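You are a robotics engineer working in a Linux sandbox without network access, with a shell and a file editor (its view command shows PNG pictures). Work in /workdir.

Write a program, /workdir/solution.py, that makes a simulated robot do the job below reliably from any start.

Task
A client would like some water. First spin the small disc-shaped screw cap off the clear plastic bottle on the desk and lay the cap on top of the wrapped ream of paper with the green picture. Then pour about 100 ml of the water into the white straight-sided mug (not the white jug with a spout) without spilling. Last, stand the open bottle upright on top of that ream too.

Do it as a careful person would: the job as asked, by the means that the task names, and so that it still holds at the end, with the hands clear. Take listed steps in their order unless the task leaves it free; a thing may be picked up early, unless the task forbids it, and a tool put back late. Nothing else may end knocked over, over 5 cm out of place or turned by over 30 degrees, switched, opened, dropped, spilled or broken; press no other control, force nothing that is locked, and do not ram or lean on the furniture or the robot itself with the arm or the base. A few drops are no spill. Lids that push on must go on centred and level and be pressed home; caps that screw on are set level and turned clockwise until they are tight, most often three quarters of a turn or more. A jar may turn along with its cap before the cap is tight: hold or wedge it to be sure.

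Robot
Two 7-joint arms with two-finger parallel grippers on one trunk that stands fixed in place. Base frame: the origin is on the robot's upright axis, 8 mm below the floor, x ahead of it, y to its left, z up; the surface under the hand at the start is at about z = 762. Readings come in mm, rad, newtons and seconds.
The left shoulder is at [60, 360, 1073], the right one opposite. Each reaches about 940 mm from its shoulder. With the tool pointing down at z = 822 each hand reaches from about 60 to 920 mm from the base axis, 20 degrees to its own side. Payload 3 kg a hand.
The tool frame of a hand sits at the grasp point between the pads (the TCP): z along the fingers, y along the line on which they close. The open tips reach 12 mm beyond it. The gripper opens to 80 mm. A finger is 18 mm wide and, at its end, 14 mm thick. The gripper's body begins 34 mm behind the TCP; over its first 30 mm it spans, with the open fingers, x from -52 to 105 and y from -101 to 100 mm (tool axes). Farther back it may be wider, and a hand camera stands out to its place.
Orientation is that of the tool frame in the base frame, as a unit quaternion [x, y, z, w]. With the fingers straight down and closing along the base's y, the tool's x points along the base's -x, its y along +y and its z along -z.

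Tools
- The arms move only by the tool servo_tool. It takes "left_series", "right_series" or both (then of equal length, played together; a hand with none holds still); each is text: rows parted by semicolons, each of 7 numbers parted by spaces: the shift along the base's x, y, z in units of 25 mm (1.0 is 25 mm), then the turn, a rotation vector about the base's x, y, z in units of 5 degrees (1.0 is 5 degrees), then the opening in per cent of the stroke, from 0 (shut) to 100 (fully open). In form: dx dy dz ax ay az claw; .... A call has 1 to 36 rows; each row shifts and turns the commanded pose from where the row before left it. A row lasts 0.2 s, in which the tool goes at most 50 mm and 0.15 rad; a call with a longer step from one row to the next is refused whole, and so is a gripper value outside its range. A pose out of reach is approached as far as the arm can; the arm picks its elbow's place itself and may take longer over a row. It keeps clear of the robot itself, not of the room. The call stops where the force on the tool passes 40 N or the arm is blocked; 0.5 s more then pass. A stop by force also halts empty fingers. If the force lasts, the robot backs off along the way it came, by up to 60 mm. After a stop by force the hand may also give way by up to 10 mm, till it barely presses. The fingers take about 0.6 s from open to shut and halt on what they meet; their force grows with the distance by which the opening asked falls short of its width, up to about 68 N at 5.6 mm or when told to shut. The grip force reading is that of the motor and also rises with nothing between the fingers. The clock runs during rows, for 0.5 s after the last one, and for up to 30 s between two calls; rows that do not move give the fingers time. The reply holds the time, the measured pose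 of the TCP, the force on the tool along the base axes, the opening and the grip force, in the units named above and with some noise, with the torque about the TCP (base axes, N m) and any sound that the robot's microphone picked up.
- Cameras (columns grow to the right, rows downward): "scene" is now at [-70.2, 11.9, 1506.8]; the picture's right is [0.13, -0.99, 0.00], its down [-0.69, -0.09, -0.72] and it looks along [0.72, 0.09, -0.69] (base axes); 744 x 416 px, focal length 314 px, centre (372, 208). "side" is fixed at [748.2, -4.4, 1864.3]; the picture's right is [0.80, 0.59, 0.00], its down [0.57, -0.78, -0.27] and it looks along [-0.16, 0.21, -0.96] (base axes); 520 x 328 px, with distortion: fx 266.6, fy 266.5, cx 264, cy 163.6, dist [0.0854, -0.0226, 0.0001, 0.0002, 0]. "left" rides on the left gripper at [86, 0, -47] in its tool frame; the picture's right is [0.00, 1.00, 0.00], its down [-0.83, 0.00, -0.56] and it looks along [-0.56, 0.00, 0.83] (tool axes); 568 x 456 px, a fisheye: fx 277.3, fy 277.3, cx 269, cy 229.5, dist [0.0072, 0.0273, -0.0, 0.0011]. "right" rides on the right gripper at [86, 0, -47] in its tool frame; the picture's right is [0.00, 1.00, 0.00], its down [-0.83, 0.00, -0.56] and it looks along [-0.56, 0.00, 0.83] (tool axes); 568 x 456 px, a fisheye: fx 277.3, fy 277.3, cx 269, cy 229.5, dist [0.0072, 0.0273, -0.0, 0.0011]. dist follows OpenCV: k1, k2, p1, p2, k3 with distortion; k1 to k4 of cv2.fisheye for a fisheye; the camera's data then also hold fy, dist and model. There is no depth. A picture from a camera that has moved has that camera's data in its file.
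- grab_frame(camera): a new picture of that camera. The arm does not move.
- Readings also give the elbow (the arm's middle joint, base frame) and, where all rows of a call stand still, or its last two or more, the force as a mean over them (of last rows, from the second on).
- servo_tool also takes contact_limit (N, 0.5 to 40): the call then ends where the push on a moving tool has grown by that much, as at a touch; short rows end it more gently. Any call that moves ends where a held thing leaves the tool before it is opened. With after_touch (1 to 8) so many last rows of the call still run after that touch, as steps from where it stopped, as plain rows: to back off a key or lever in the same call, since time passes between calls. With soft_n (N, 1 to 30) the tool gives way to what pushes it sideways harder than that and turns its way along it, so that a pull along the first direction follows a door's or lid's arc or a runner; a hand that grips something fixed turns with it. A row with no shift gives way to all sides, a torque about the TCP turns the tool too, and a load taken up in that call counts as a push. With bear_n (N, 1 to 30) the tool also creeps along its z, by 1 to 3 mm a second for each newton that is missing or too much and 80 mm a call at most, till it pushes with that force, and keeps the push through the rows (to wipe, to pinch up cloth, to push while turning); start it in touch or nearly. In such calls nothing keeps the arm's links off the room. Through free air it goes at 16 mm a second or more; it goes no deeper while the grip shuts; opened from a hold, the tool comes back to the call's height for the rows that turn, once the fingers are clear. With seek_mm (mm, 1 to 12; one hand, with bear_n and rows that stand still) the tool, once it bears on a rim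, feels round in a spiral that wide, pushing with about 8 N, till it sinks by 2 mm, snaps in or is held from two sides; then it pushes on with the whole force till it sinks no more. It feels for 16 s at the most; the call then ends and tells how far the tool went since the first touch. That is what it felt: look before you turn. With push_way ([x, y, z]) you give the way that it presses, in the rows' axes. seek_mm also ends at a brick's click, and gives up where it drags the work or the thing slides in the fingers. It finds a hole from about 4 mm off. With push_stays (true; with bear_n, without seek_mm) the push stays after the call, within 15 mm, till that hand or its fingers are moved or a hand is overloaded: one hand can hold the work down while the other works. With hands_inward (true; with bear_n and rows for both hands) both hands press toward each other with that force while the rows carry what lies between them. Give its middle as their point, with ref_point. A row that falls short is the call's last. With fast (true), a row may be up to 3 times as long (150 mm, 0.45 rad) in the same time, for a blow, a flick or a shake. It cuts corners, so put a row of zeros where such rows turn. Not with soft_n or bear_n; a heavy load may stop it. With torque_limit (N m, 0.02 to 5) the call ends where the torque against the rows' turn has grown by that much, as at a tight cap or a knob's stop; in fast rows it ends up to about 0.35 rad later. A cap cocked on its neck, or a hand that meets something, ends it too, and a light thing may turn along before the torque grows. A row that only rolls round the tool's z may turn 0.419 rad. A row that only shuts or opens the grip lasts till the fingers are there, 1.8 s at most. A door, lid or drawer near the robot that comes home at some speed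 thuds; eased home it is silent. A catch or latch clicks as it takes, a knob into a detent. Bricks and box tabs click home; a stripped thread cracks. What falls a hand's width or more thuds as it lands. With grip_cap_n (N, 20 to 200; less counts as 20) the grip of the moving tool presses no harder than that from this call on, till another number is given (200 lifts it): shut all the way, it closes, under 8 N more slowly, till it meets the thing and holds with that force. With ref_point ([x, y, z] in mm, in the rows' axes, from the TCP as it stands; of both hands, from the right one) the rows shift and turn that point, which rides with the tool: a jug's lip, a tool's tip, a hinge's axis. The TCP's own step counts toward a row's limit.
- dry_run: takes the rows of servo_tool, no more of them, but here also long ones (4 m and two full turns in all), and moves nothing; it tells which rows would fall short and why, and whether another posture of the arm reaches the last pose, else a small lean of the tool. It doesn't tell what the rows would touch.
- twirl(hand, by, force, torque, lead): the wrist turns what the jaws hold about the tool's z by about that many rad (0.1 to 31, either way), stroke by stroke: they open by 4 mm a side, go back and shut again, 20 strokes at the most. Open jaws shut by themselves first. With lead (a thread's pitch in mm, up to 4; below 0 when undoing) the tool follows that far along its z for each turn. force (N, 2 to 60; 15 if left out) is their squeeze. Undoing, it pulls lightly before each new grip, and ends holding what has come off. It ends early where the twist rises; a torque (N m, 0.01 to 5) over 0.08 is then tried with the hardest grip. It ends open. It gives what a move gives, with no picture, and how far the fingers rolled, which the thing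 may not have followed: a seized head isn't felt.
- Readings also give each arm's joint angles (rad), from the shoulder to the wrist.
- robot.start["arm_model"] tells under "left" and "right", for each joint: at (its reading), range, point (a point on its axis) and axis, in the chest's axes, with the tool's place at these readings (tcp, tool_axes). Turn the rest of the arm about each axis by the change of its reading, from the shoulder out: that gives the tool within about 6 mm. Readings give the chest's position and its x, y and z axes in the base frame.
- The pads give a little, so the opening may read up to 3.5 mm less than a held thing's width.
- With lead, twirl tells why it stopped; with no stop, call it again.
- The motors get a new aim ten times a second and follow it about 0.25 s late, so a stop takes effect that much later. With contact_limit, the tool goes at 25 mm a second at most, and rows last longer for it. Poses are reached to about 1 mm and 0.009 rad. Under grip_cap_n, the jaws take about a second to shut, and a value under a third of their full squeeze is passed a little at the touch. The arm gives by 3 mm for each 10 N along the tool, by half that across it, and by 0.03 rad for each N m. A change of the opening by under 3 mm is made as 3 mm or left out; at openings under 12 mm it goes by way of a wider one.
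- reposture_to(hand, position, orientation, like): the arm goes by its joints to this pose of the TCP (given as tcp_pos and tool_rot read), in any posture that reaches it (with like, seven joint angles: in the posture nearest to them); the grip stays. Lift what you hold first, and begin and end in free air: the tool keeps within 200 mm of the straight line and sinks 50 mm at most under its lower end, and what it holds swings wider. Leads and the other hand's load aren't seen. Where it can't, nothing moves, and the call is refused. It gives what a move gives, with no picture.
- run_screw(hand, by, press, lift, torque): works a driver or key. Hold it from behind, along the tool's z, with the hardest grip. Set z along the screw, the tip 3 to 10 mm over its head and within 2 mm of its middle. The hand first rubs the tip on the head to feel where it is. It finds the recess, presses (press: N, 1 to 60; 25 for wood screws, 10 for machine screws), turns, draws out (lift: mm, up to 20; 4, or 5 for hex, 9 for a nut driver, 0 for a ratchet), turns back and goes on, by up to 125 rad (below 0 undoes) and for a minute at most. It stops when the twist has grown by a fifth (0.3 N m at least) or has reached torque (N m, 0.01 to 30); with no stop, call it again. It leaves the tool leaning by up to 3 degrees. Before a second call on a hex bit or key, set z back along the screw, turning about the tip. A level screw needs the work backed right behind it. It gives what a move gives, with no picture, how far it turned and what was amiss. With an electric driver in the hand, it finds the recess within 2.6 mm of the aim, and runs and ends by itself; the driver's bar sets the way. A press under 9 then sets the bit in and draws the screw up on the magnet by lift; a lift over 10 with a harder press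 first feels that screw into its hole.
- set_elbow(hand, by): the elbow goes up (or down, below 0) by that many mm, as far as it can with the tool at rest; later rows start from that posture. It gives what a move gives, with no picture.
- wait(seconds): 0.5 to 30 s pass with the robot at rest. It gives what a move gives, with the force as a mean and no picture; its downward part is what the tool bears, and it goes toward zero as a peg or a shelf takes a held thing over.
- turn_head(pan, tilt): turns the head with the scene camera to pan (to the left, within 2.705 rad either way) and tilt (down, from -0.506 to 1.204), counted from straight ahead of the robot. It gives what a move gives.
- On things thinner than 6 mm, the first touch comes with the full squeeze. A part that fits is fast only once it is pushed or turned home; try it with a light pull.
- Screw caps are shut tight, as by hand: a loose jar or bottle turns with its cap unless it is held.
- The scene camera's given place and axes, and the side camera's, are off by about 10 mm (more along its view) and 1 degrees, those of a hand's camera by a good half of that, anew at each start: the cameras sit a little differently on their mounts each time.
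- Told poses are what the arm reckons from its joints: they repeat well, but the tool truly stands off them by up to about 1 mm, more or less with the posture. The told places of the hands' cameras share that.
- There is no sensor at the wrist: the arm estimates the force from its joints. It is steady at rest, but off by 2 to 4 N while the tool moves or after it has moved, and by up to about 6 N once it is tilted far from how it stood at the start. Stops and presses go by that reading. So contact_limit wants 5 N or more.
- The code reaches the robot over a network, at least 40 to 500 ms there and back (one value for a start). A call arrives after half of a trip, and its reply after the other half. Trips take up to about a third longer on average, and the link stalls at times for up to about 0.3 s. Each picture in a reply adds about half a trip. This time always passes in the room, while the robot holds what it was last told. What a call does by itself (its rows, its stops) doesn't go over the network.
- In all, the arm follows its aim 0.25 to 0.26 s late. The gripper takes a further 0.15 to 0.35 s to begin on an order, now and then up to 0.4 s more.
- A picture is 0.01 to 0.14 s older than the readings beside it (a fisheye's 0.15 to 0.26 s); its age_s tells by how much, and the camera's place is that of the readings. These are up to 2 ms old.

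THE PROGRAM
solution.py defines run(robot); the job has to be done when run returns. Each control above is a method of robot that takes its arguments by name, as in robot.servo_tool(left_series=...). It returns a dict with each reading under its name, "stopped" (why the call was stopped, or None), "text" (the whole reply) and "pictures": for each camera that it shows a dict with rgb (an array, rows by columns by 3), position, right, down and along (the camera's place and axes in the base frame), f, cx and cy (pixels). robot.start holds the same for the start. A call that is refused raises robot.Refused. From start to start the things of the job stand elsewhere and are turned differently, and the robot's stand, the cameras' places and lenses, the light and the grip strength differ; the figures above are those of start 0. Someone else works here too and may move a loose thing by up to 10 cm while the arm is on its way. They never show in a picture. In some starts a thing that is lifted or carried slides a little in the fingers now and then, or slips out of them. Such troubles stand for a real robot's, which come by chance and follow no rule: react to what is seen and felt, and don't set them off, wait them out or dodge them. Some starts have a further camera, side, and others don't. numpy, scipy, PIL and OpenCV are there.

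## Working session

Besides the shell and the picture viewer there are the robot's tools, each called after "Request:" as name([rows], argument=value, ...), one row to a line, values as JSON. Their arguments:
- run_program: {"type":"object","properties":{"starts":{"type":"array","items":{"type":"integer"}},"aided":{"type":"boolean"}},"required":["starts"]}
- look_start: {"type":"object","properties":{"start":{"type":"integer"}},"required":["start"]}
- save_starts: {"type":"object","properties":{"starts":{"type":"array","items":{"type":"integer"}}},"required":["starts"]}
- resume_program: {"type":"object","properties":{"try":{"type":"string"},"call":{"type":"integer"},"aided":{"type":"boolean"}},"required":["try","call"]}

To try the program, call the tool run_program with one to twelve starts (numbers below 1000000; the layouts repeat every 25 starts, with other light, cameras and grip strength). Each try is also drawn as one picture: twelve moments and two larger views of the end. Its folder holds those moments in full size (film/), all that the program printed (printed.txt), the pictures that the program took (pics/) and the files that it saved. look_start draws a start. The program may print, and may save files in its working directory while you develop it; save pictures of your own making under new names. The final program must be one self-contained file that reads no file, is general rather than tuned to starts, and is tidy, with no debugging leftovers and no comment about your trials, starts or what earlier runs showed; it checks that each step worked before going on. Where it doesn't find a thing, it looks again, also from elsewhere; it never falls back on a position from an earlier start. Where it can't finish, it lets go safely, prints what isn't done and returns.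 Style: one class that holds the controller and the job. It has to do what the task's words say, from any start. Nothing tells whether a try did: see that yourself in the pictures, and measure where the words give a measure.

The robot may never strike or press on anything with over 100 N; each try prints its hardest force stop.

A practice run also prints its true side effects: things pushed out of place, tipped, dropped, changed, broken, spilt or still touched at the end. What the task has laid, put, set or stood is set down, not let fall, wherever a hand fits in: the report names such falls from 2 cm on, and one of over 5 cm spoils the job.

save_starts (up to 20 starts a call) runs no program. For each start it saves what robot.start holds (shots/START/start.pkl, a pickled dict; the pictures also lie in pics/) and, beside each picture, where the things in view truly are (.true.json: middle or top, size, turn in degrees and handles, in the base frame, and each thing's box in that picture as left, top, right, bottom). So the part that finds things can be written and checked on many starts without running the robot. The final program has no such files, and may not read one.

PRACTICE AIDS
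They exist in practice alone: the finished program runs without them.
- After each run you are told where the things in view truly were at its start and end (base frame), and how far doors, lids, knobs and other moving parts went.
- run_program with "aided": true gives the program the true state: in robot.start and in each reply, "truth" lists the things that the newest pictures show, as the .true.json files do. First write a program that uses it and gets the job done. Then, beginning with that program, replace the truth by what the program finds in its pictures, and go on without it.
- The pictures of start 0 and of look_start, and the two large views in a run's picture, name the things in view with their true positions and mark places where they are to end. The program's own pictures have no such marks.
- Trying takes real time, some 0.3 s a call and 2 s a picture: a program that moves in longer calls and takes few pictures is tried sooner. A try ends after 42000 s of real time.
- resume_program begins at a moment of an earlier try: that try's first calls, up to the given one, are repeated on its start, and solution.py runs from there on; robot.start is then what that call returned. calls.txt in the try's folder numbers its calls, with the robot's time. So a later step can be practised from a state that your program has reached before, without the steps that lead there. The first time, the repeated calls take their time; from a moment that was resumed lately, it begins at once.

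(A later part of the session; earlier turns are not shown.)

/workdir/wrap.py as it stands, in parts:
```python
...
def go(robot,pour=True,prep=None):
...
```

Request:
run_program(starts=[0,1,8,17], aided=true)

```text
start 0: the program ran to its end; ended at 251 s after 85 calls; force stops 0; side effects: none; picture: runs/016_start0/film.png
truly, at the start (base frame, mm): water bottle middle [542.0, 417.0, 867.0], turned -157.0 degrees; paper ream middle [757.0, 35.0, 794.0], turned -161.0 degrees; mug middle [723.0, 394.0, 815.0], turned -36.0 degrees; lid middle [542.0, 417.0, 963.0], turned -157.0 degrees; computer monitor power key middle [490.0, 731.0, 918.0], slid to -0.0 (shut 0.0, open 2.0)
truly, at the end (base frame, mm): water bottle middle [758.0, 34.0, 919.0], turned -155.0 degrees; paper ream middle [757.0, 35.0, 794.0], turned -161.0 degrees; mug middle [723.0, 394.0, 815.0], turned -36.0 degrees; lid middle [652.0, 49.0, 826.0], turned 177.0 degrees; paper napkin middle [651.0, -278.0, 770.0], its own corners [[556.0, -208.0, 762.0], [550.0, -335.0, 765.0], [749.0, -342.0, 768.0], [754.0, -227.0, 770.0]], 97% lying open; milk jug middle [1017.0, 96.0, 818.0], turned 95.0 degrees; paper slip middle [843.0, -173.0, 768.0], its own corners [[815.0, -138.0, 768.0], [822.0, -213.0, 768.0], [871.0, -208.0, 768.0], [865.0, -134.0, 768.0]], 100% lying open
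truly, parts that move: computer monitor power key slides from 0 (shut) to 2 (open) mm: -0 at the start, -0 to -0 on the way, -0 at the end; fee adding machine two key slides from 0 (shut) to 2 (open) mm: -0 at the start, -0 to -0 on the way, -0 at the end; fee adding machine three key slides from 0 (shut) to 2 (open) mm: -0 at the start, -0 to -0 on the way, -0 at the end; fee adding machine one key slides from 0 (shut) to 2 (open) mm: -0 at the start, -0 to -0 on the way, -0 at the end; fee adding machine reset key slides from 0 (shut) to 2 (open) mm: -0 at the start, -0 to -0 on the way, -0 at the end; fee adding machine five key slides from 0 (shut) to 2 (open) mm: -0 at the start, -0 to -0 on the way, -0 at the end
Poured about 99 ml.
The job is done.

start 1: the program ran to its end; ended at 229 s after 85 calls; force stops 0; side effects: none; picture: runs/016_start1/film.png
truly, at the start (base frame, mm): water bottle middle [646.0, 216.0, 851.0], turned -133.0 degrees; paper ream middle [789.0, -112.0, 778.0], turned -95.0 degrees; mug middle [594.0, 39.0, 799.0], turned -93.0 degrees; lid middle [646.0, 216.0, 947.0], turned -133.0 degrees; computer monitor power key middle [531.0, 545.0, 902.0], slid to -0.0 (shut 0.0, open 2.0); computer monitor middle [800.0, 634.0, 1033.0], turned 22.0 degrees; home buying leaflet middle [646.0, 581.0, 752.0], its own corners [[608.0, 704.0, 752.0], [543.0, 504.0, 752.0], [684.0, 459.0, 752.0], [749.0, 659.0, 752.0]], 100% lying open
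truly, at the end (base frame, mm): water bottle middle [763.0, -80.0, 903.0], turned -110.0 degrees; paper ream middle [789.0, -112.0, 778.0], turned -95.0 degrees; mug middle [594.0, 39.0, 799.0], turned -93.0 degrees; lid middle [745.0, -5.0, 810.0], turned -161.0 degrees; paper napkin middle [555.0, -476.0, 754.0], its own corners [[470.0, -394.0, 746.0], [447.0, -519.0, 749.0], [643.0, -554.0, 752.0], [664.0, -441.0, 754.0]], 97% lying open; milk jug middle [967.0, -155.0, 802.0], turned 87.0 degrees; paper slip middle [759.0, -399.0, 752.0], its own corners [[736.0, -360.0, 752.0], [732.0, -435.0, 752.0], [782.0, -438.0, 752.0], [786.0, -363.0, 752.0]], 100% lying open; fee adding machine one key middle [1035.0, 164.0, 775.0], slid to -0.0 (shut 0.0, open 2.0); fee adding machine two key middle [1039.0, 184.0, 775.0], slid to -0.0 (shut 0.0, open 2.0); fee adding machine four key middle [1054.0, 160.0, 775.0], slid to -0.0 (shut 0.0, open 2.0); fee adding machine three key middle [1043.0, 205.0, 775.0], slid to -0.0 (shut 0.0, open 2.0); fee adding machine five key middle [1058.0, 181.0, 775.0], slid to -0.0 (shut 0.0, open 2.0); fee adding machine seven key middle [1073.0, 157.0, 775.0], slid to -0.0 (shut 0.0, open 2.0); fee adding machine middle [1046.0, 201.0, 762.0], turned 79.0 degrees; fee adding machine six key middle [1062.0, 202.0, 775.0], slid to -0.0 (shut 0.0, open 2.0); fee adding machine eight key middle [1077.0, 177.0, 775.0], slid to -0.0 (shut 0.0, open 2.0)
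truly, parts that move: computer monitor power key slides from 0 (shut) to 2 (open) mm: -0 at the start, -0 to -0 on the way, -0 at the end; fee adding machine one key slides from 0 (shut) to 2 (open) mm: -0 at the start, -0 to -0 on the way, -0 at the end; fee adding machine two key slides from 0 (shut) to 2 (open) mm: -0 at the start, -0 to -0 on the way, -0 at the end; fee adding machine three key slides from 0 (shut) to 2 (open) mm: -0 at the start, -0 to -0 on the way, -0 at the end; fee adding machine reset key slides from 0 (shut) to 2 (open) mm: -0 at the start, -0 to -0 on the way, -0 at the end; fee adding machine four key slides from 0 (shut) to 2 (open) mm: -0 at the start, -0 to -0 on the way, -0 at the end; fee adding machine five key slides from 0 (shut) to 2 (open) mm: -0 at the start, -0 to -0 on the way, -0 at the end; fee adding machine seven key slides from 0 (shut) to 2 (open) mm: -0 at the start, -0 to -0 on the way, -0 at the end
Poured about 100 ml.
The job is done.

start 8: the program ran to its end; ended at 230 s after 86 calls; force stops 0; side effects: none; picture: runs/016_start8/film.png
truly, at the start (base frame, mm): water bottle middle [771.0, -187.0, 851.0], turned -168.0 degrees; paper ream middle [695.0, -537.0, 778.0], turned -130.0 degrees; mug middle [625.0, -300.0, 799.0], turned -128.0 degrees; lid middle [771.0, -187.0, 947.0], turned -168.0 degrees; computer monitor power key middle [870.0, 148.0, 902.0], slid to -0.0 (shut 0.0, open 2.0)
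truly, at the end (base frame, mm): water bottle middle [695.0, -535.0, 903.0], turned 128.0 degrees; paper ream middle [695.0, -537.0, 778.0], turned -130.0 degrees; mug middle [625.0, -300.0, 799.0], turned -128.0 degrees; lid middle [601.0, -576.0, 810.0], turned -24.0 degrees; milk jug middle [815.0, -676.0, 802.0], turned 52.0 degrees; paper slip middle [504.0, -752.0, 752.0], its own corners [[508.0, -707.0, 752.0], [461.0, -766.0, 752.0], [500.0, -797.0, 752.0], [547.0, -738.0, 752.0]], 100% lying open; ink pad middle [815.0, -834.0, 758.0], turned 46.0 degrees; paper napkin middle [293.0, -696.0, 754.0], its own corners [[272.0, -579.0, 746.0], [180.0, -667.0, 749.0], [319.0, -810.0, 752.0], [402.0, -730.0, 754.0]], 97% lying open; notary seal press lever middle [1012.0, -736.0, 1003.0], turned to -0.0 degrees (shut 0.0, open 52.0)
truly, parts that move: computer monitor power key slides from 0 (shut) to 2 (open) mm: -0 at the start, -0 to -0 on the way, -0 at the end; fee adding machine one key slides from 0 (shut) to 2 (open) mm: -0 at the start, -0 to -0 on the way, -0 at the end; fee adding machine two key slides from 0 (shut) to 2 (open) mm: -0 at the start, -0 to -0 on the way, -0 at the end; fee adding machine three key slides from 0 (shut) to 2 (open) mm: -0 at the start, -0 to -0 on the way, -0 at the end; fee adding machine reset key slides from 0 (shut) to 2 (open) mm: -0 at the start, -0 to -0 on the way, -0 at the end; fee adding machine four key slides from 0 (shut) to 2 (open) mm: -0 at the start, -0 to -0 on the way, -0 at the end; fee adding machine five key slides from 0 (shut) to 2 (open) mm: -0 at the start, -0 to -0 on the way, -0 at the end; notary seal press ram slides from 0 (shut) to 37 (open) mm: -0 at the start, -0 to -0 on the way, -0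 at the end
Poured about 101 ml.
The job is done.

start 17: the program ran to its end; ended at 251 s after 85 calls; force stops 0; side effects: none; picture: runs/016_start17/film.png
truly, at the start (base frame, mm): water bottle middle [582.0, 437.0, 854.0], turned 34.0 degrees; paper ream middle [845.0, 39.0, 781.0], turned -80.0 degrees; mug middle [822.0, 298.0, 803.0], turned -9.0 degrees; lid middle [582.0, 437.0, 951.0], turned 34.0 degrees; computer monitor power key middle [551.0, 668.0, 905.0], slid to -0.0 (shut 0.0, open 2.0)
truly, at the end (base frame, mm): water bottle middle [817.0, 56.0, 906.0], turned 38.0 degrees; paper ream middle [845.0, 39.0, 781.0], turned -80.0 degrees; mug middle [822.0, 298.0, 803.0], turned -9.0 degrees; lid middle [786.0, 129.0, 813.0], turned -64.0 degrees; paper napkin middle [667.0, -347.0, 757.0], its own corners [[574.0, -273.0, 750.0], [563.0, -399.0, 752.0], [762.0, -416.0, 755.0], [772.0, -301.0, 757.0]], 97% lying open; milk jug middle [1049.0, 10.0, 805.0], turned 93.0 degrees; fee adding machine middle [1095.0, 372.0, 765.0], turned 85.0 degrees
truly, parts that move: computer monitor power key slides from 0 (shut) to 2 (open) mm: -0 at the start, -0 to -0 on the way, -0 at the end; fee adding machine one key slides from 0 (shut) to 2 (open) mm: -0 at the start, -0 to -0 on the way, -0 at the end; fee adding machine two key slides from 0 (shut) to 2 (open) mm: -0 at the start, -0 to -0 on the way, -0 at the end; fee adding machine four key slides from 0 (shut) to 2 (open) mm: -0 at the start, -0 to -0 on the way, -0 at the end; fee adding machine five key slides from 0 (shut) to 2 (open) mm: -0 at the start, -0 to -0 on the way, -0 at the end; fee adding machine three key slides from 0 (shut) to 2 (open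) mm: -0 at the start, -0 to -0 on the way, -0 at the end; fee adding machine seven key slides from 0 (shut) to 2 (open) mm: -0 at the start, -0 to -0 on the way, -0 at the end; fee adding machine six key slides from 0 (shut) to 2 (open) mm: -0 at the start, -0 to -0 on the way, -0 at the end
Poured about 102 ml.
The job is done.
```

```bash
cd /workdir && cut -c1-215 runs/016_start0/log.txt | sed -e 's/ q \[[^]]*\]//' 
```

```text
1 choose_worker t=3.8 rt=4 r [ 429.8 -329.9 1149.9] F [1.7, 0.2, 1.0] w 80.1 0.0 
2 choose_worker t=5.9 rt=6 l [ 429.5  329.8 1149.7] F [-0.9, 1.3, 0.3] w 80.1 0.0 
3 choose_worker t=7.2 rt=8 turn_head 
4 choose_worker t=7.2 rt=9 pic 1 bottle=[542.0, 417.0, 867.0]/0 lid=[542.0, 417.0, 963.0]/0
   find_ream [796.  38. 814.] 18.0 [757.0, 35.0, 794.0] -161.0
5 survey t=10.1 rt=12 l [ 479.7  300.4 1120.1] F [-1.1, -0.9, -0.5] w 80.1 0.1 
6 survey t=10.1 rt=13 pic 2 bottle=[542.0, 417.0, 867.0]/0 lid=[542.0, 417.0, 963.0]/0
7 survey t=13.4 rt=16 l [ 669.1  260.5 1099.8] F [-0.1, 1.3, -1.4] w 80.1 0.1 
8 survey t=13.4 rt=17 pic 3 bottle=[542.0, 417.0, 867.0]/0 lid=[542.0, 417.0, 963.0]/0
9 survey t=17.4 rt=21 l [ 659.4  120.5 1100. ] F [0.6, 1.3, -0.2] w 80.1 0.0 
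10 survey t=17.4 rt=22 pic 4 bottle=[542.0, 417.0, 867.0]/0 lid=[542.0, 417.0, 963.0]/0
11 survey t=23.5 rt=28 l [ 650.1  280.7 1120. ] F [-0.3, 0.6, 1.2] w 80.1 0.1 
12 survey t=23.5 rt=29 pic 5 bottle=[542.0, 417.0, 867.0]/0 lid=[542.0, 417.0, 963.0]/0
   calibrate [ 2.13  0.5  -6.26] [-0.37 -0.7   0.33] 767.75 [768.0, 863.0]
   find_ream [756.    38.   819.75] 18.0 [757.0, 35.0, 794.0] -161.0
   fit find_bottle 0.56 [542.24 417.38 767.75] d [2.24 2.38 0.  ]
   fit find_mug 0.65 [709.81 407.23 767.31] d [ 1.81 -0.77 -0.44]
13 fetch_bottle t=43.3 rt=71 r [ 540.  -200.   958.2] F [-4.2, -1.5, -2.0] w 80.1 0.1 
14 fetch_bottle t=47.2 rt=75 l [ 502.6  412.7 1065.9] F [-0.2, 0.5, 2.7] w 80.1 0.0 
15 fetch_bottle t=47.2 rt=76 pic 6 bottle=[542.0, 417.0, 867.0]/0 lid=[542.0, 417.0, 963.0]/0
   fit find_bottle 0.58 [542.74 417.31 767.75] d [ 0.5  -0.07  0.  ]
16 fetch_bottle t=49.8 rt=79 l [ 542.9  417.5 1005.6] F [-0.9, -0.7, 0.8] w 80.1 0.1 
17 fetch_bottle t=49.8 rt=80 pic 7 bottle=[542.0, 417.0, 867.0]/0 lid=[542.0, 417.0, 963.0]/0
   fit find_bottle 0.51 [542.86 417.42 767.75] d [0.11 0.11 0.  ]
18 fetch_bottle t=52.8 rt=84 l [542.8 417.8 966.1] F [0.6, 0.4, 1.2] w 80.1 0.1 
19 fetch_bottle t=52.8 rt=85 pic 8 bottle=[542.0, 417.0, 867.0]/0 lid=[542.0, 417.0, 963.0]/0
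   fit fetch_bottle 0.57 [542.88 417.65 769.06] d [0.03 0.23 1.31]
20 fetch_bottle t=56.9 rt=90 l [542.8 417.8 966.2] F [0.5, 0.3, 1.3] w 30.8 40.0 
21 fetch_bottle t=63.6 rt=104 l [ 540.     0.1 1095.8] F [-0.3, 0.1, -1.6] w 30.8 40.4 
22 pass_to_helper t=63.6 rt=105 pic 9 bottle=[539.0, 0.0, 997.0]/0 lid=[539.0, 0.0, 1093.0]/0
   fit pass_to_helper 0.53 [538.58   0.84 900.14] d [-1.42  0.84  2.39]
23 pass_to_helper t=65.2 rt=113 r [ 539.9 -200.1  958.3] F [-4.2, -0.7, -1.5] w 80.1 0.0 
24 pass_to_helper t=67.2 rt=126 r [538.1 -67.8 957.8] F [-3.9, -2.2, -1.5] w 80.1 0.1 
25 pass_to_helper t=70.1 rt=141 r [537.7  -2.9 957.8] F [-3.6, -2.6, -0.3] w 80.1 0.0 
26 pass_to_helper t=73.5 rt=150 r [538.1  -3.  957.5] F [-3.5, -2.8, -0.5] w 55.9 26.1 
27 pass_to_helper t=75.4 rt=154 l [ 540.1    0.1 1095.6] F [-0.3, -0.1, 0.4] w 80.1 0.0 
28 unscrew_cap t=76.5 rt=156 l [ 540.1    0.1 1095.6] F [-0.4, -0.2, 0.6] w 80.1 0.1 
29 unscrew_cap t=78.3 rt=160 l [ 538.1    0.3 1143.1] F [-0.3, 1.5, 0.2] w 80.1 0.1 
30 unscrew_cap t=82.8 rt=169 l [ 538.    20.4 1142.4] F [0.9, -0.2, 1.1] w 80.1 0.0 
31 unscrew_cap t=82.8 rt=171 pic 10 bottle=[538.0, 0.0, 997.0]/1 lid=[538.0, 0.0, 1093.0]/1
32 unscrew_cap t=87.5 rt=181 l [ 517.3    0.1 1142.8] F [0.0, -0.2, 1.0] w 80.1 0.1 
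33 unscrew_cap t=87.5 rt=182 pic 11 bottle=[538.0, 0.0, 997.0]/1 lid=[538.0, 0.0, 1093.0]/1
   fit unscrew_cap 0.48 [538.22   0.65 899.49] d [0.35 0.65 1.74]
34 unscrew_cap t=90.8 rt=189 l [ 538.5    0.9 1101.6] F [-1.3, 1.4, 1.6] w 80.1 0.0 
35 unscrew_cap t=94.4 rt=197 l [ 538.6    0.8 1101.7] F [-1.5, 1.4, 1.7] w 30.8 39.6 
36 unscrew_cap t=143.8 rt=312 twirl ['fingers rolled: -10.472', 'strokes: 4', 'stopped: it has come off its thread and is still held']
37 unscrew_cap t=146.0 rt=318 l [ 538.3    0.8 1150.9] F [-0.5, -0.1, -1.7] w 30.4 40.5 
38 unscrew_cap t=149.5 rt=328 l [ 538.5    0.4 1150.8] F [-0.4, 0.8, -1.1] w 30.4 40.0 
39 lay_cap t=153.9 rt=340 r [ 449.9 -329.4  958. ] F [-3.7, -1.9, 0.2] w 55.9 25.8 
40 lay_cap t=156.2 rt=346 l [ 639.    61.3 1079.8] F [-1.4, -1.5, -1.0] w 30.4 39.4 
41 lay_cap t=156.2 rt=347 pic 12 bottle=[451.0, -327.0, 997.0]/0 lid=[639.0, 62.0, 1072.0]/0
   find_ream [752.    34.   819.75] 18.0 [757.0, 35.0, 794.0] -161.0
42 lay_cap t=159.2 rt=355 l [652.5  48.3 919.9] F [-0.8, -0.2, -0.6] w 30.4 39.9 
43 lay_cap t=159.2 rt=356 pic 13 bottle=[451.0, -327.0, 997.0]/0 lid=[652.0, 49.0, 912.0]/0
   find_ream None
44 lay_cap t=162.1 rt=363 l [652.6  47.6 842.1] F [-0.4, -0.5, 1.1] w 30.4 39.9 
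45 lay_cap t=165.2 rt=371 l [652.4  48.5 834.1] F [-0.9, 0.5, 2.0] w 30.4 39.5 STOP stopped in row 12 (left hand): the force on the tool changed by as much as was asked;
46 lay_cap t=166.6 rt=374 l [652.4  48.4 834. ] F [-0.7, 0.5, 1.2] w 56.3 0.0 
47 lay_cap t=168.0 rt=377 l [653.1  48.3 889.6] F [-0.5, -0.3, 0.7] w 80.1 0.1 
48 lay_cap t=168.0 rt=378 pic 14 bottle=[451.0, -327.0, 997.0]/0 lid=[652.0, 49.0, 826.0]/0
   find_ream [756.    34.   819.75] 18.0 [757.0, 35.0, 794.0] -161.0
   fit lay_cap 0.58 [652.99  49.13 819.75] d [0.18 1.1  0.  ]
49 take_from_helper t=170.8 rt=384 r [ 449.9 -329.3  957.7] F [-3.8, -1.6, 0.7] w 55.9 25.8 
50 take_from_helper t=173.5 rt=389 l [ 652.5   48.  1037.5] F [-1.8, -0.1, 1.2] w 80.1 0.0 
51 take_from_helper t=178.7 rt=399 l [ 559.8  199.7 1080.6] F [-0.5, 0.3, -0.3] w 80.1 0.2 
52 take_from_helper t=179.8 rt=401 l [ 559.8  199.7 1080.6] F [-0.5, 0.3, -0.3] w 80.1 0.0 
53 take_from_helper t=184.2 rt=410 l [ 539.8  120.  1023.1] F [-0.8, 4.9, -0.3] w 80.1 0.1 
54 take_from_helper t=188.7 rt=419 r [539.4  -2.8 957.7] F [-5.0, -2.7, -0.4] w 55.9 26.0 
55 take_from_helper t=188.7 rt=420 pic 15 bottle=[540.0, 0.0, 997.0]/0 lid=[652.0, 49.0, 826.0]/0
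56 take_from_helper t=190.6 rt=424 l [ 539.1   61.2 1048.1] F [-1.2, 3.6, 0.5] w 80.1 0.1 
57 take_from_helper t=190.6 rt=425 pic 16 bottle=[540.0, 0.0, 997.0]/0 lid=[652.0, 49.0, 826.0]/0
   fit take_from_helper 0.55 [539.27   1.35 897.83] d [-1.08  0.7  -1.66]
58 take_from_helper t=195.2 rt=434 l [ 538.5    3.6 1016.4] F [-0.7, 3.8, 0.4] w 80.1 0.1 
59 take_from_helper t=196.8 rt=437 r [539.4  -2.9 957.4] F [-5.5, -3.1, -0.9] w 56.1 23.1 
60 take_from_helper t=200.3 rt=444 l [ 538.7    4.1 1016.4] F [2.0, 2.8, 0.6] w 56.3 13.6 
61 take_from_helper t=201.8 rt=446 r [539.6  -2.6 958.5] F [-5.5, -3.0, -2.1] w 80.1 0.1 
62 take_from_helper t=203.4 rt=449 l [ 538.1    4.1 1016.2] F [-0.7, 2.3, 0.8] w 54.8 36.1 
63 withdraw_helper t=205.9 rt=454 r [539.6 -84.3 958. ] F [-4.8, -2.1, -1.3] w 80.1 0.0 
64 withdraw_helper t=209.7 rt=462 r [ 450.3 -329.8  958.2] F [-1.8, -0.8, -0.4] w 80.1 0.0 
65 pour t=209.7 rt=462 dry every row is in reach
66 pour t=216.3 rt=476 l [605.4 521.3 982.6] F [-0.5, 2.3, -0.3] w 54.8 36.7 
67 pour t=216.3 rt=477 pic 17 bottle=[599.0, 533.0, 967.0]/49 lid=[652.0, 49.0, 826.0]/0
   fit find_mug 0.60 [707.63 404.46 768.89] d [-3.18  2.24  1.14]
68 pour t=220.0 rt=486 l [633.1 465.1 905.6] F [0.4, 1.3, 2.5] w 54.8 36.8 
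69 pour t=220.0 rt=487 pic 18 bottle=[625.0, 480.0, 894.0]/65 lid=[652.0, 49.0, 826.0]/0
   fit measure_hold 0.61 [64.72  1.23  2.39  0.01] d [-2.28  1.23 -0.61  0.01]
   fit inspect_mug 0.64 [706.61 405.08 769.52] d [-1.02  0.62  0.63]
   measure_mug_content 115.4
   pour_dash -60.84321314054233 95
70 pour t=222.7 rt=494 l [634.2 464.9 907.1] F [-0.4, 1.4, 1.5] w 54.8 36.5 
71 pour t=222.7 rt=495 pic 19 bottle=[626.0, 480.0, 895.0]/66 lid=[652.0, 49.0, 826.0]/0
   fit measure_hold 0.63 [64.82  1.41  2.69  0.01] d [ 0.1   1.41  0.3  -0.  ]
   fit inspect_mug 0.64 [706.75 404.54 769.12] d [ 0.14 -0.54 -0.4 ]
   measure_mug_content 214.6
PRINT Poured about 99 ml.
72 stand_bottle t=226.7 rt=503 l [ 634.3  464.8 1028.7] F [0.0, -0.4, -2.1] w 54.8 36.4 
73 stand_bottle t=226.7 rt=503 dry every row is in reach
74 stand_bottle t=231.0 rt=512 l [ 588.2  158.4 1070.4] F [0.0, 3.0, -2.2] w 54.8 36.5 
75 stand_bottle t=231.0 rt=513 pic 20 bottle=[587.0, 168.0, 1052.0]/40 lid=[652.0, 49.0, 826.0]/0
   find_ream [756.    34.   819.75] 18.0 [757.0, 35.0, 794.0] -161.0
76 stand_bottle t=231.0 rt=515 dry every row is in reach
77 stand_bottle t=235.1 rt=522 l [744.8 106.3 995.7] F [-0.9, 2.3, -1.7] w 54.8 36.9 
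78 stand_bottle t=235.1 rt=523 pic 21 bottle=[744.0, 113.0, 976.0]/30 lid=[652.0, 49.0, 826.0]/0
   find_ream None
   fit measure_hold 0.55 [64.66  1.21  2.62  0.  ] d [-0.17  1.21 -0.07 -0.01]
79 stand_bottle t=239.7 rt=532 l [756.2  37.4 981. ] F [0.1, 1.4, -2.7] w 54.8 36.7 
80 stand_bottle t=241.3 rt=535 l [756.5  37.5 949.5] F [-0.1, 1.6, -1.8] w 54.8 36.4 
81 stand_bottle t=244.8 rt=542 l [756.4  37.6 939.4] F [-0.9, 2.5, 0.9] w 54.8 36.4 STOP stopped in row 14 (left hand): the force on the tool changed by as much as was asked; t
82 stand_bottle t=246.2 rt=544 l [756.5  37.6 939.4] F [-0.5, 2.3, 0.6] w 79.9 0.1 
83 stand_bottle t=248.9 rt=547 l [742.4 116.2 939.8] F [0.0, 1.6, 0.3] w 79.9 0.1 
84 stand_bottle t=248.9 rt=548 pic 22 bottle=[758.0, 34.0, 919.0]/0 lid=[652.0, 49.0, 826.0]/0
   fit stand_bottle 0.54 [756.89  34.14 820.04] d [0.89 0.14 0.29]
85 stand_bottle t=251.2 rt=551 l [ 735.2  155.3 1019.9] F [-0.3, 2.2, -0.9] w 79.9 0.1 
PRINT The job is done.
```

View /workdir/runs/016_start0/film.png

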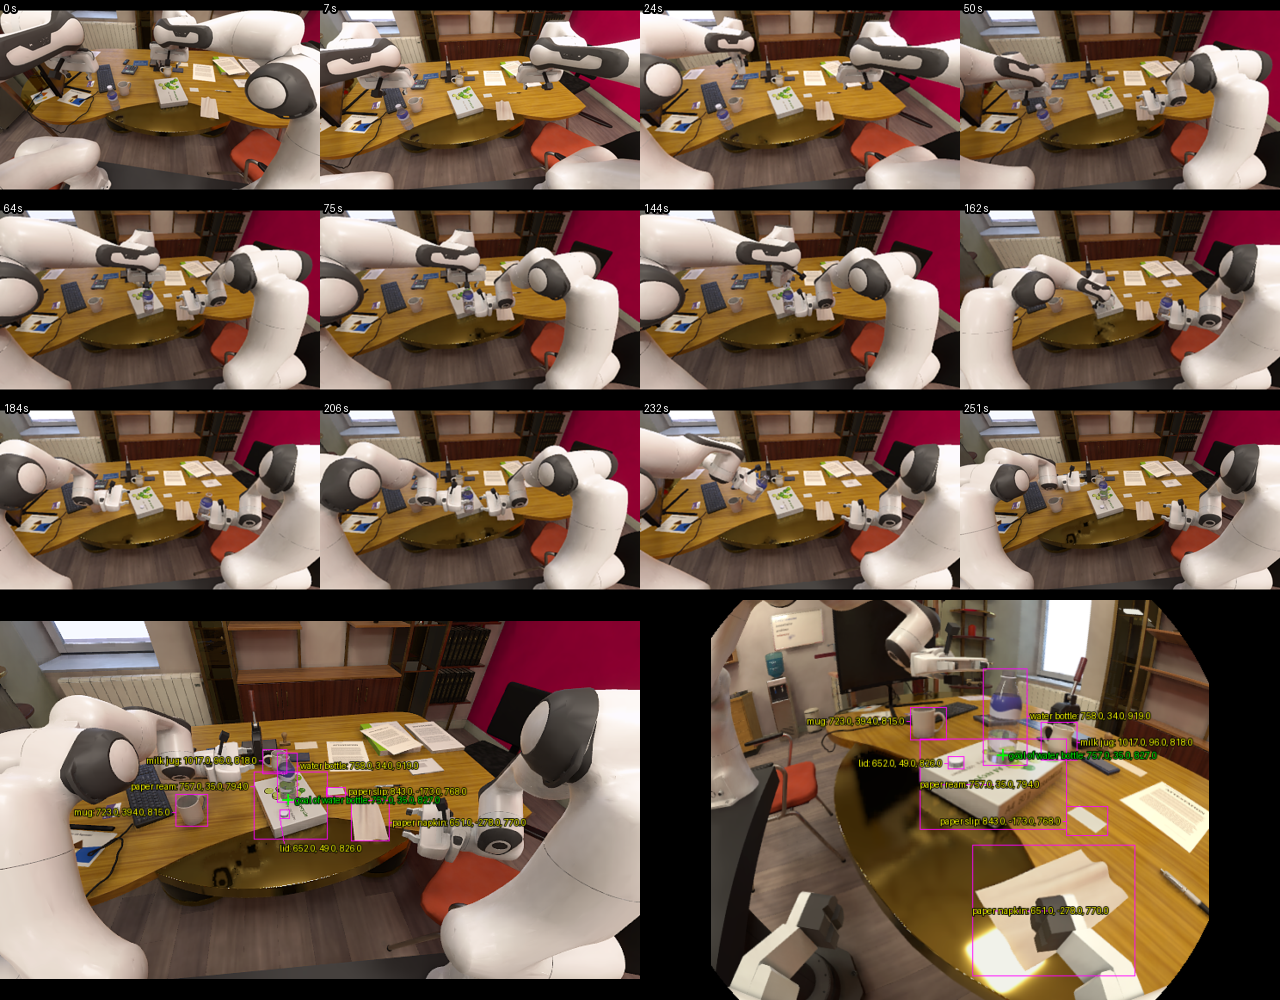

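```bash
cd /workdir && for s in 1 8 17; do echo == $s; grep -E "fit|find_ream|STOP|twirl|PRINT|measure" runs/016_start$s/log.txt | sed -e 's/ q \[[^]]*\]//' | cut -c1-110 | awk '{printf "%s | ", $0} END{print ""}' | sed -e 's/  */ /g' -e 's/d \[/d[/g'; done; cat > solution.py <<'E'
import sys; sys.path.insert(0,'/workdir')
import wrap
def run(robot): wrap.go(robot,pour=True)
E
nproc; free -g | head -2
```

```text
== 1
 find_ream [792. -90. 814.] 84.0 [789.0, -112.0, 778.0] -95.0 | find_ream [ 784. -106. 805.5] 84.0 [789.0, -112.0, 778.0] -95.0 | fit find_bottle 0.59 [645.81 215.9 753.5 ] d[0.81 0.9 0. ] | fit find_mug 0.68 [594.32 59.12 755.15] d[-2.68 2.12 1.65] | fit find_bottle 0.60 [644.96 215.88 753.5 ] d[-0.85 -0.02 0. ] | fit find_bottle 0.53 [644.87 215.6 753.5 ] d[-0.09 -0.28 0. ] | fit fetch_bottle 0.53 [647.79 215.5 750.14] d[ 2.91 -0.1 -3.36] | fit pass_to_helper 0.49 [542.55 0.37 879.41] d[ 2.55 0.37 -4.09] | fit unscrew_cap 0.44 [541.44 0.37 881.84] d[-2.39 0.37 -1.66] | 36 unscrew_cap t=123.7 rt=253 twirl ['fingers rolled: -7.33', 'strokes: 3', 'stopped: it has come off its thre | find_ream [ 788. -110. 805.5] 84.0 [789.0, -112.0, 778.0] -95.0 | find_ream [ 784. -110. 805.5] 87.0 [789.0, -112.0, 778.0] -95.0 | 45 lay_cap t=146.3 rt=307 l [744.1 -4.9 818. ] F [0.3, -0.2, 0.1] w 30.6 36.7 STOP stopped in row 15 (left ha | find_ream [ 784. -110. 805.5] 87.0 [789.0, -112.0, 778.0] -95.0 | fit lay_cap 0.45 [743.61 -5.09 805.5 ] d[-0.14 -0.3 0. ] | fit take_from_helper 0.53 [539.57 -1.6 879.81] d[ 1.96 -1.97 -2.03] | fit find_mug 0.63 [594.56 57.42 749.86] d[-0.76 -2.7 -3.64] | fit measure_hold 0.59 [67.2 0.34 3.12 0.01] d[0.2 0.34 0.12 0.01] | fit inspect_mug 0.67 [594.48 57.8 749.86] d[-0.08 0.38 0. ] | measure_mug_content 112.0 | fit measure_hold 0.58 [66.87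 -0.25 2.75 0.01] d[-0.33 -0.25 -0.37 -0. ] | fit inspect_mug 0.67 [594.53 58.13 749.96] d[0.05 0.33 0.1 ] | measure_mug_content 212.3 | PRINT Poured about 100 ml. | find_ream [ 784. -106. 805.5] 87.0 [789.0, -112.0, 778.0] -95.0 | find_ream None | fit measure_hold 0.56 [66.68 -0.24 3. 0.02] d[-0.19 -0.24 0.25 0. ] | 81 stand_bottle t=222.4 rt=459 l [762.6 -79.8 920.6] F [-1.4, -3.7, -2.4] w 56.4 33.8 STOP stopped in row 17 ( | fit stand_bottle 0.54 [762.97 -84.64 801.33] d[-0.11 0.24 -4.17] | PRINT The job is done. | 
== 8
 find_ream [ 692. -522. 814.] 51.0 [695.0, -537.0, 778.0] -130.0 | find_ream [ 692. -534. 804.] 48.0 [695.0, -537.0, 778.0] -130.0 | fit find_bottle 0.58 [ 770.19 -187.03 752. ] d[ 0.19 -2.03 0. ] | fit find_mug 0.72 [ 635.36 -286.05 753.43] d[-3.64 -1.05 1.43] | fit find_bottle 0.62 [ 771.14 -186.41 752. ] d[0.95 0.62 0. ] | fit find_bottle 0.49 [ 770.87 -185.73 752. ] d[-0.27 0.68 0. ] | fit fetch_bottle 0.41 [ 772.89 -185.8 750.32] d[ 2.03 -0.07 -1.68] | fit pass_to_helper 0.53 [541.79 0.5 879.73] d[ 1.79 0.5 -2.27] | fit unscrew_cap 0.50 [540.36 0.06 882.69] d[-2.32 0.06 0.69] | 36 unscrew_cap t=116.5 rt=240 twirl ['fingers rolled: -7.156', 'strokes: 3', 'stopped: it has come off its thr | find_ream [ 692. -534. 804.] 51.0 [695.0, -537.0, 778.0] -130.0 | find_ream None | 46 lay_cap t=148.1 rt=335 r [ 601.3 -576. 816.3] F [0.7, 0.8, -0.3] w 30.4 39.8 STOP stopped in row 14 (righ | find_ream None | fit lay_cap 0.41 [ 601.49 -575.79 804. ] d[0.32 0.47 0. ] | fit take_from_helper 0.52 [539.26 0.9 882.57] d[ 1.58 0.84 -0.12] | fit find_mug 0.75 [ 635.58 -286.62 753.07] d[-3.78 -1.57 1.07] | fit measure_hold 0.52 [66.83 0.1 2.73 0.01] d[-0.17 0.1 -0.27 0.01] | fit inspect_mug 0.65 [ 635.97 -286.45 752.28] d[ 0.39 0.18 -0.79] | measure_mug_content 113.9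 | fit measure_hold 0.52 [66.39 0.25 2.89 0.01] d[-0.44 0.25 0.15 -0. ] | fit inspect_mug 0.65 [ 636.06 -286.6 751.87] d[ 0.08 -0.15 -0.41] | measure_mug_content 215.0 | PRINT Poured about 101 ml. | find_ream [ 696. -534. 804.] 51.0 [695.0, -537.0, 778.0] -130.0 | find_ream None | fit measure_hold 0.54 [66.58 0.09 2.42 0. ] d[ 0.19 0.09 -0.47 -0. ] | 82 stand_bottle t=223.4 rt=497 r [ 693.1 -536. 921.7] F [0.6, 2.6, -2.0] w 57.0 36.2 STOP stopped in row 14 | fit stand_bottle 0.41 [ 696.57 -534.09 803.23] d[ 0.57 -0.09 -0.77] | PRINT The job is done. | 
== 17
 find_ream [848. 42. 814.] 99.0 [845.0, 39.0, 781.0] -80.0 | find_ream [840. 42. 809.] 99.0 [845.0, 39.0, 781.0] -80.0 | fit find_bottle 0.57 [579.89 435.22 757. ] d[-0.11 0.22 0. ] | fit find_mug 0.67 [801.81 302.92 757.79] d[-2.19 -0.08 0.79] | fit find_bottle 0.62 [581.55 435.84 757. ] d[1.65 0.62 0. ] | fit find_bottle 0.58 [581.96 437.16 757. ] d[0.41 1.32 0. ] | fit fetch_bottle 0.52 [583.28 437.08 756.4 ] d[ 1.33 -0.08 -0.6 ] | fit pass_to_helper 0.58 [540.57 0.23 887.04] d[0.57 0.23 0.04] | fit unscrew_cap 0.42 [540.06 -0. 887.4 ] d[-0.79 -0. 0.4 ] | 36 unscrew_cap t=136.2 rt=284 twirl ['fingers rolled: -7.33', 'strokes: 3', 'stopped: it has come off its thre | find_ream [844. 42. 809.] 102.0 [845.0, 39.0, 781.0] -80.0 | find_ream [844. 42. 809.] 102.0 [845.0, 39.0, 781.0] -80.0 | 45 lay_cap t=160.1 rt=346 l [782.4 120.5 823.3] F [-0.8, 0.6, 2.3] w 30.3 39.6 STOP stopped in row 13 (left ha | find_ream [844. 42. 809.] 102.0 [845.0, 39.0, 781.0] -80.0 | fit lay_cap 0.48 [785.5 130.58 809. ] d[3.25 9.7 0. ] | fit take_from_helper 0.56 [542.78 1.38 887.21] d[ 3.58 1.38 -0.19] | fit find_mug 0.61 [805.28 303.3 758.02] d[-0.53 2.38 1.02] | fit measure_hold 0.54 [65.62 -0.48 3.54 -0. ] d[-1.38 -0.48 0.54 -0. ] | fit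 inspect_mug 0.65 [804.98 303.33 756.71] d[-0.29 0.03 -1.31] | measure_mug_content 115.0 | fit measure_hold 0.55 [65.84 -0.38 3.77 0. ] d[ 0.22 -0.38 0.23 0. ] | fit inspect_mug 0.66 [804.74 303.55 756.84] d[-0.24 0.21 0.13] | measure_mug_content 217.3 | PRINT Poured about 102 ml. | find_ream [844. 42. 809.] 99.0 [845.0, 39.0, 781.0] -80.0 | find_ream None | fit measure_hold 0.58 [65.92 -0.59 3.63 0. ] d[ 0.09 -0.59 -0.14 -0. ] | 81 stand_bottle t=243.8 rt=513 l [817.5 62. 927.3] F [0.9, -3.2, 2.5] w 57.2 35.9 STOP stopped in row 14 (le | fit stand_bottle 0.57 [819.59 59.18 808.98] d[ 0.44 0.87 -0.02] | PRINT The job is done. | 
2
               total        used        free      shared  buff/cache   available
Mem:               3           0           3           0           0           3
```

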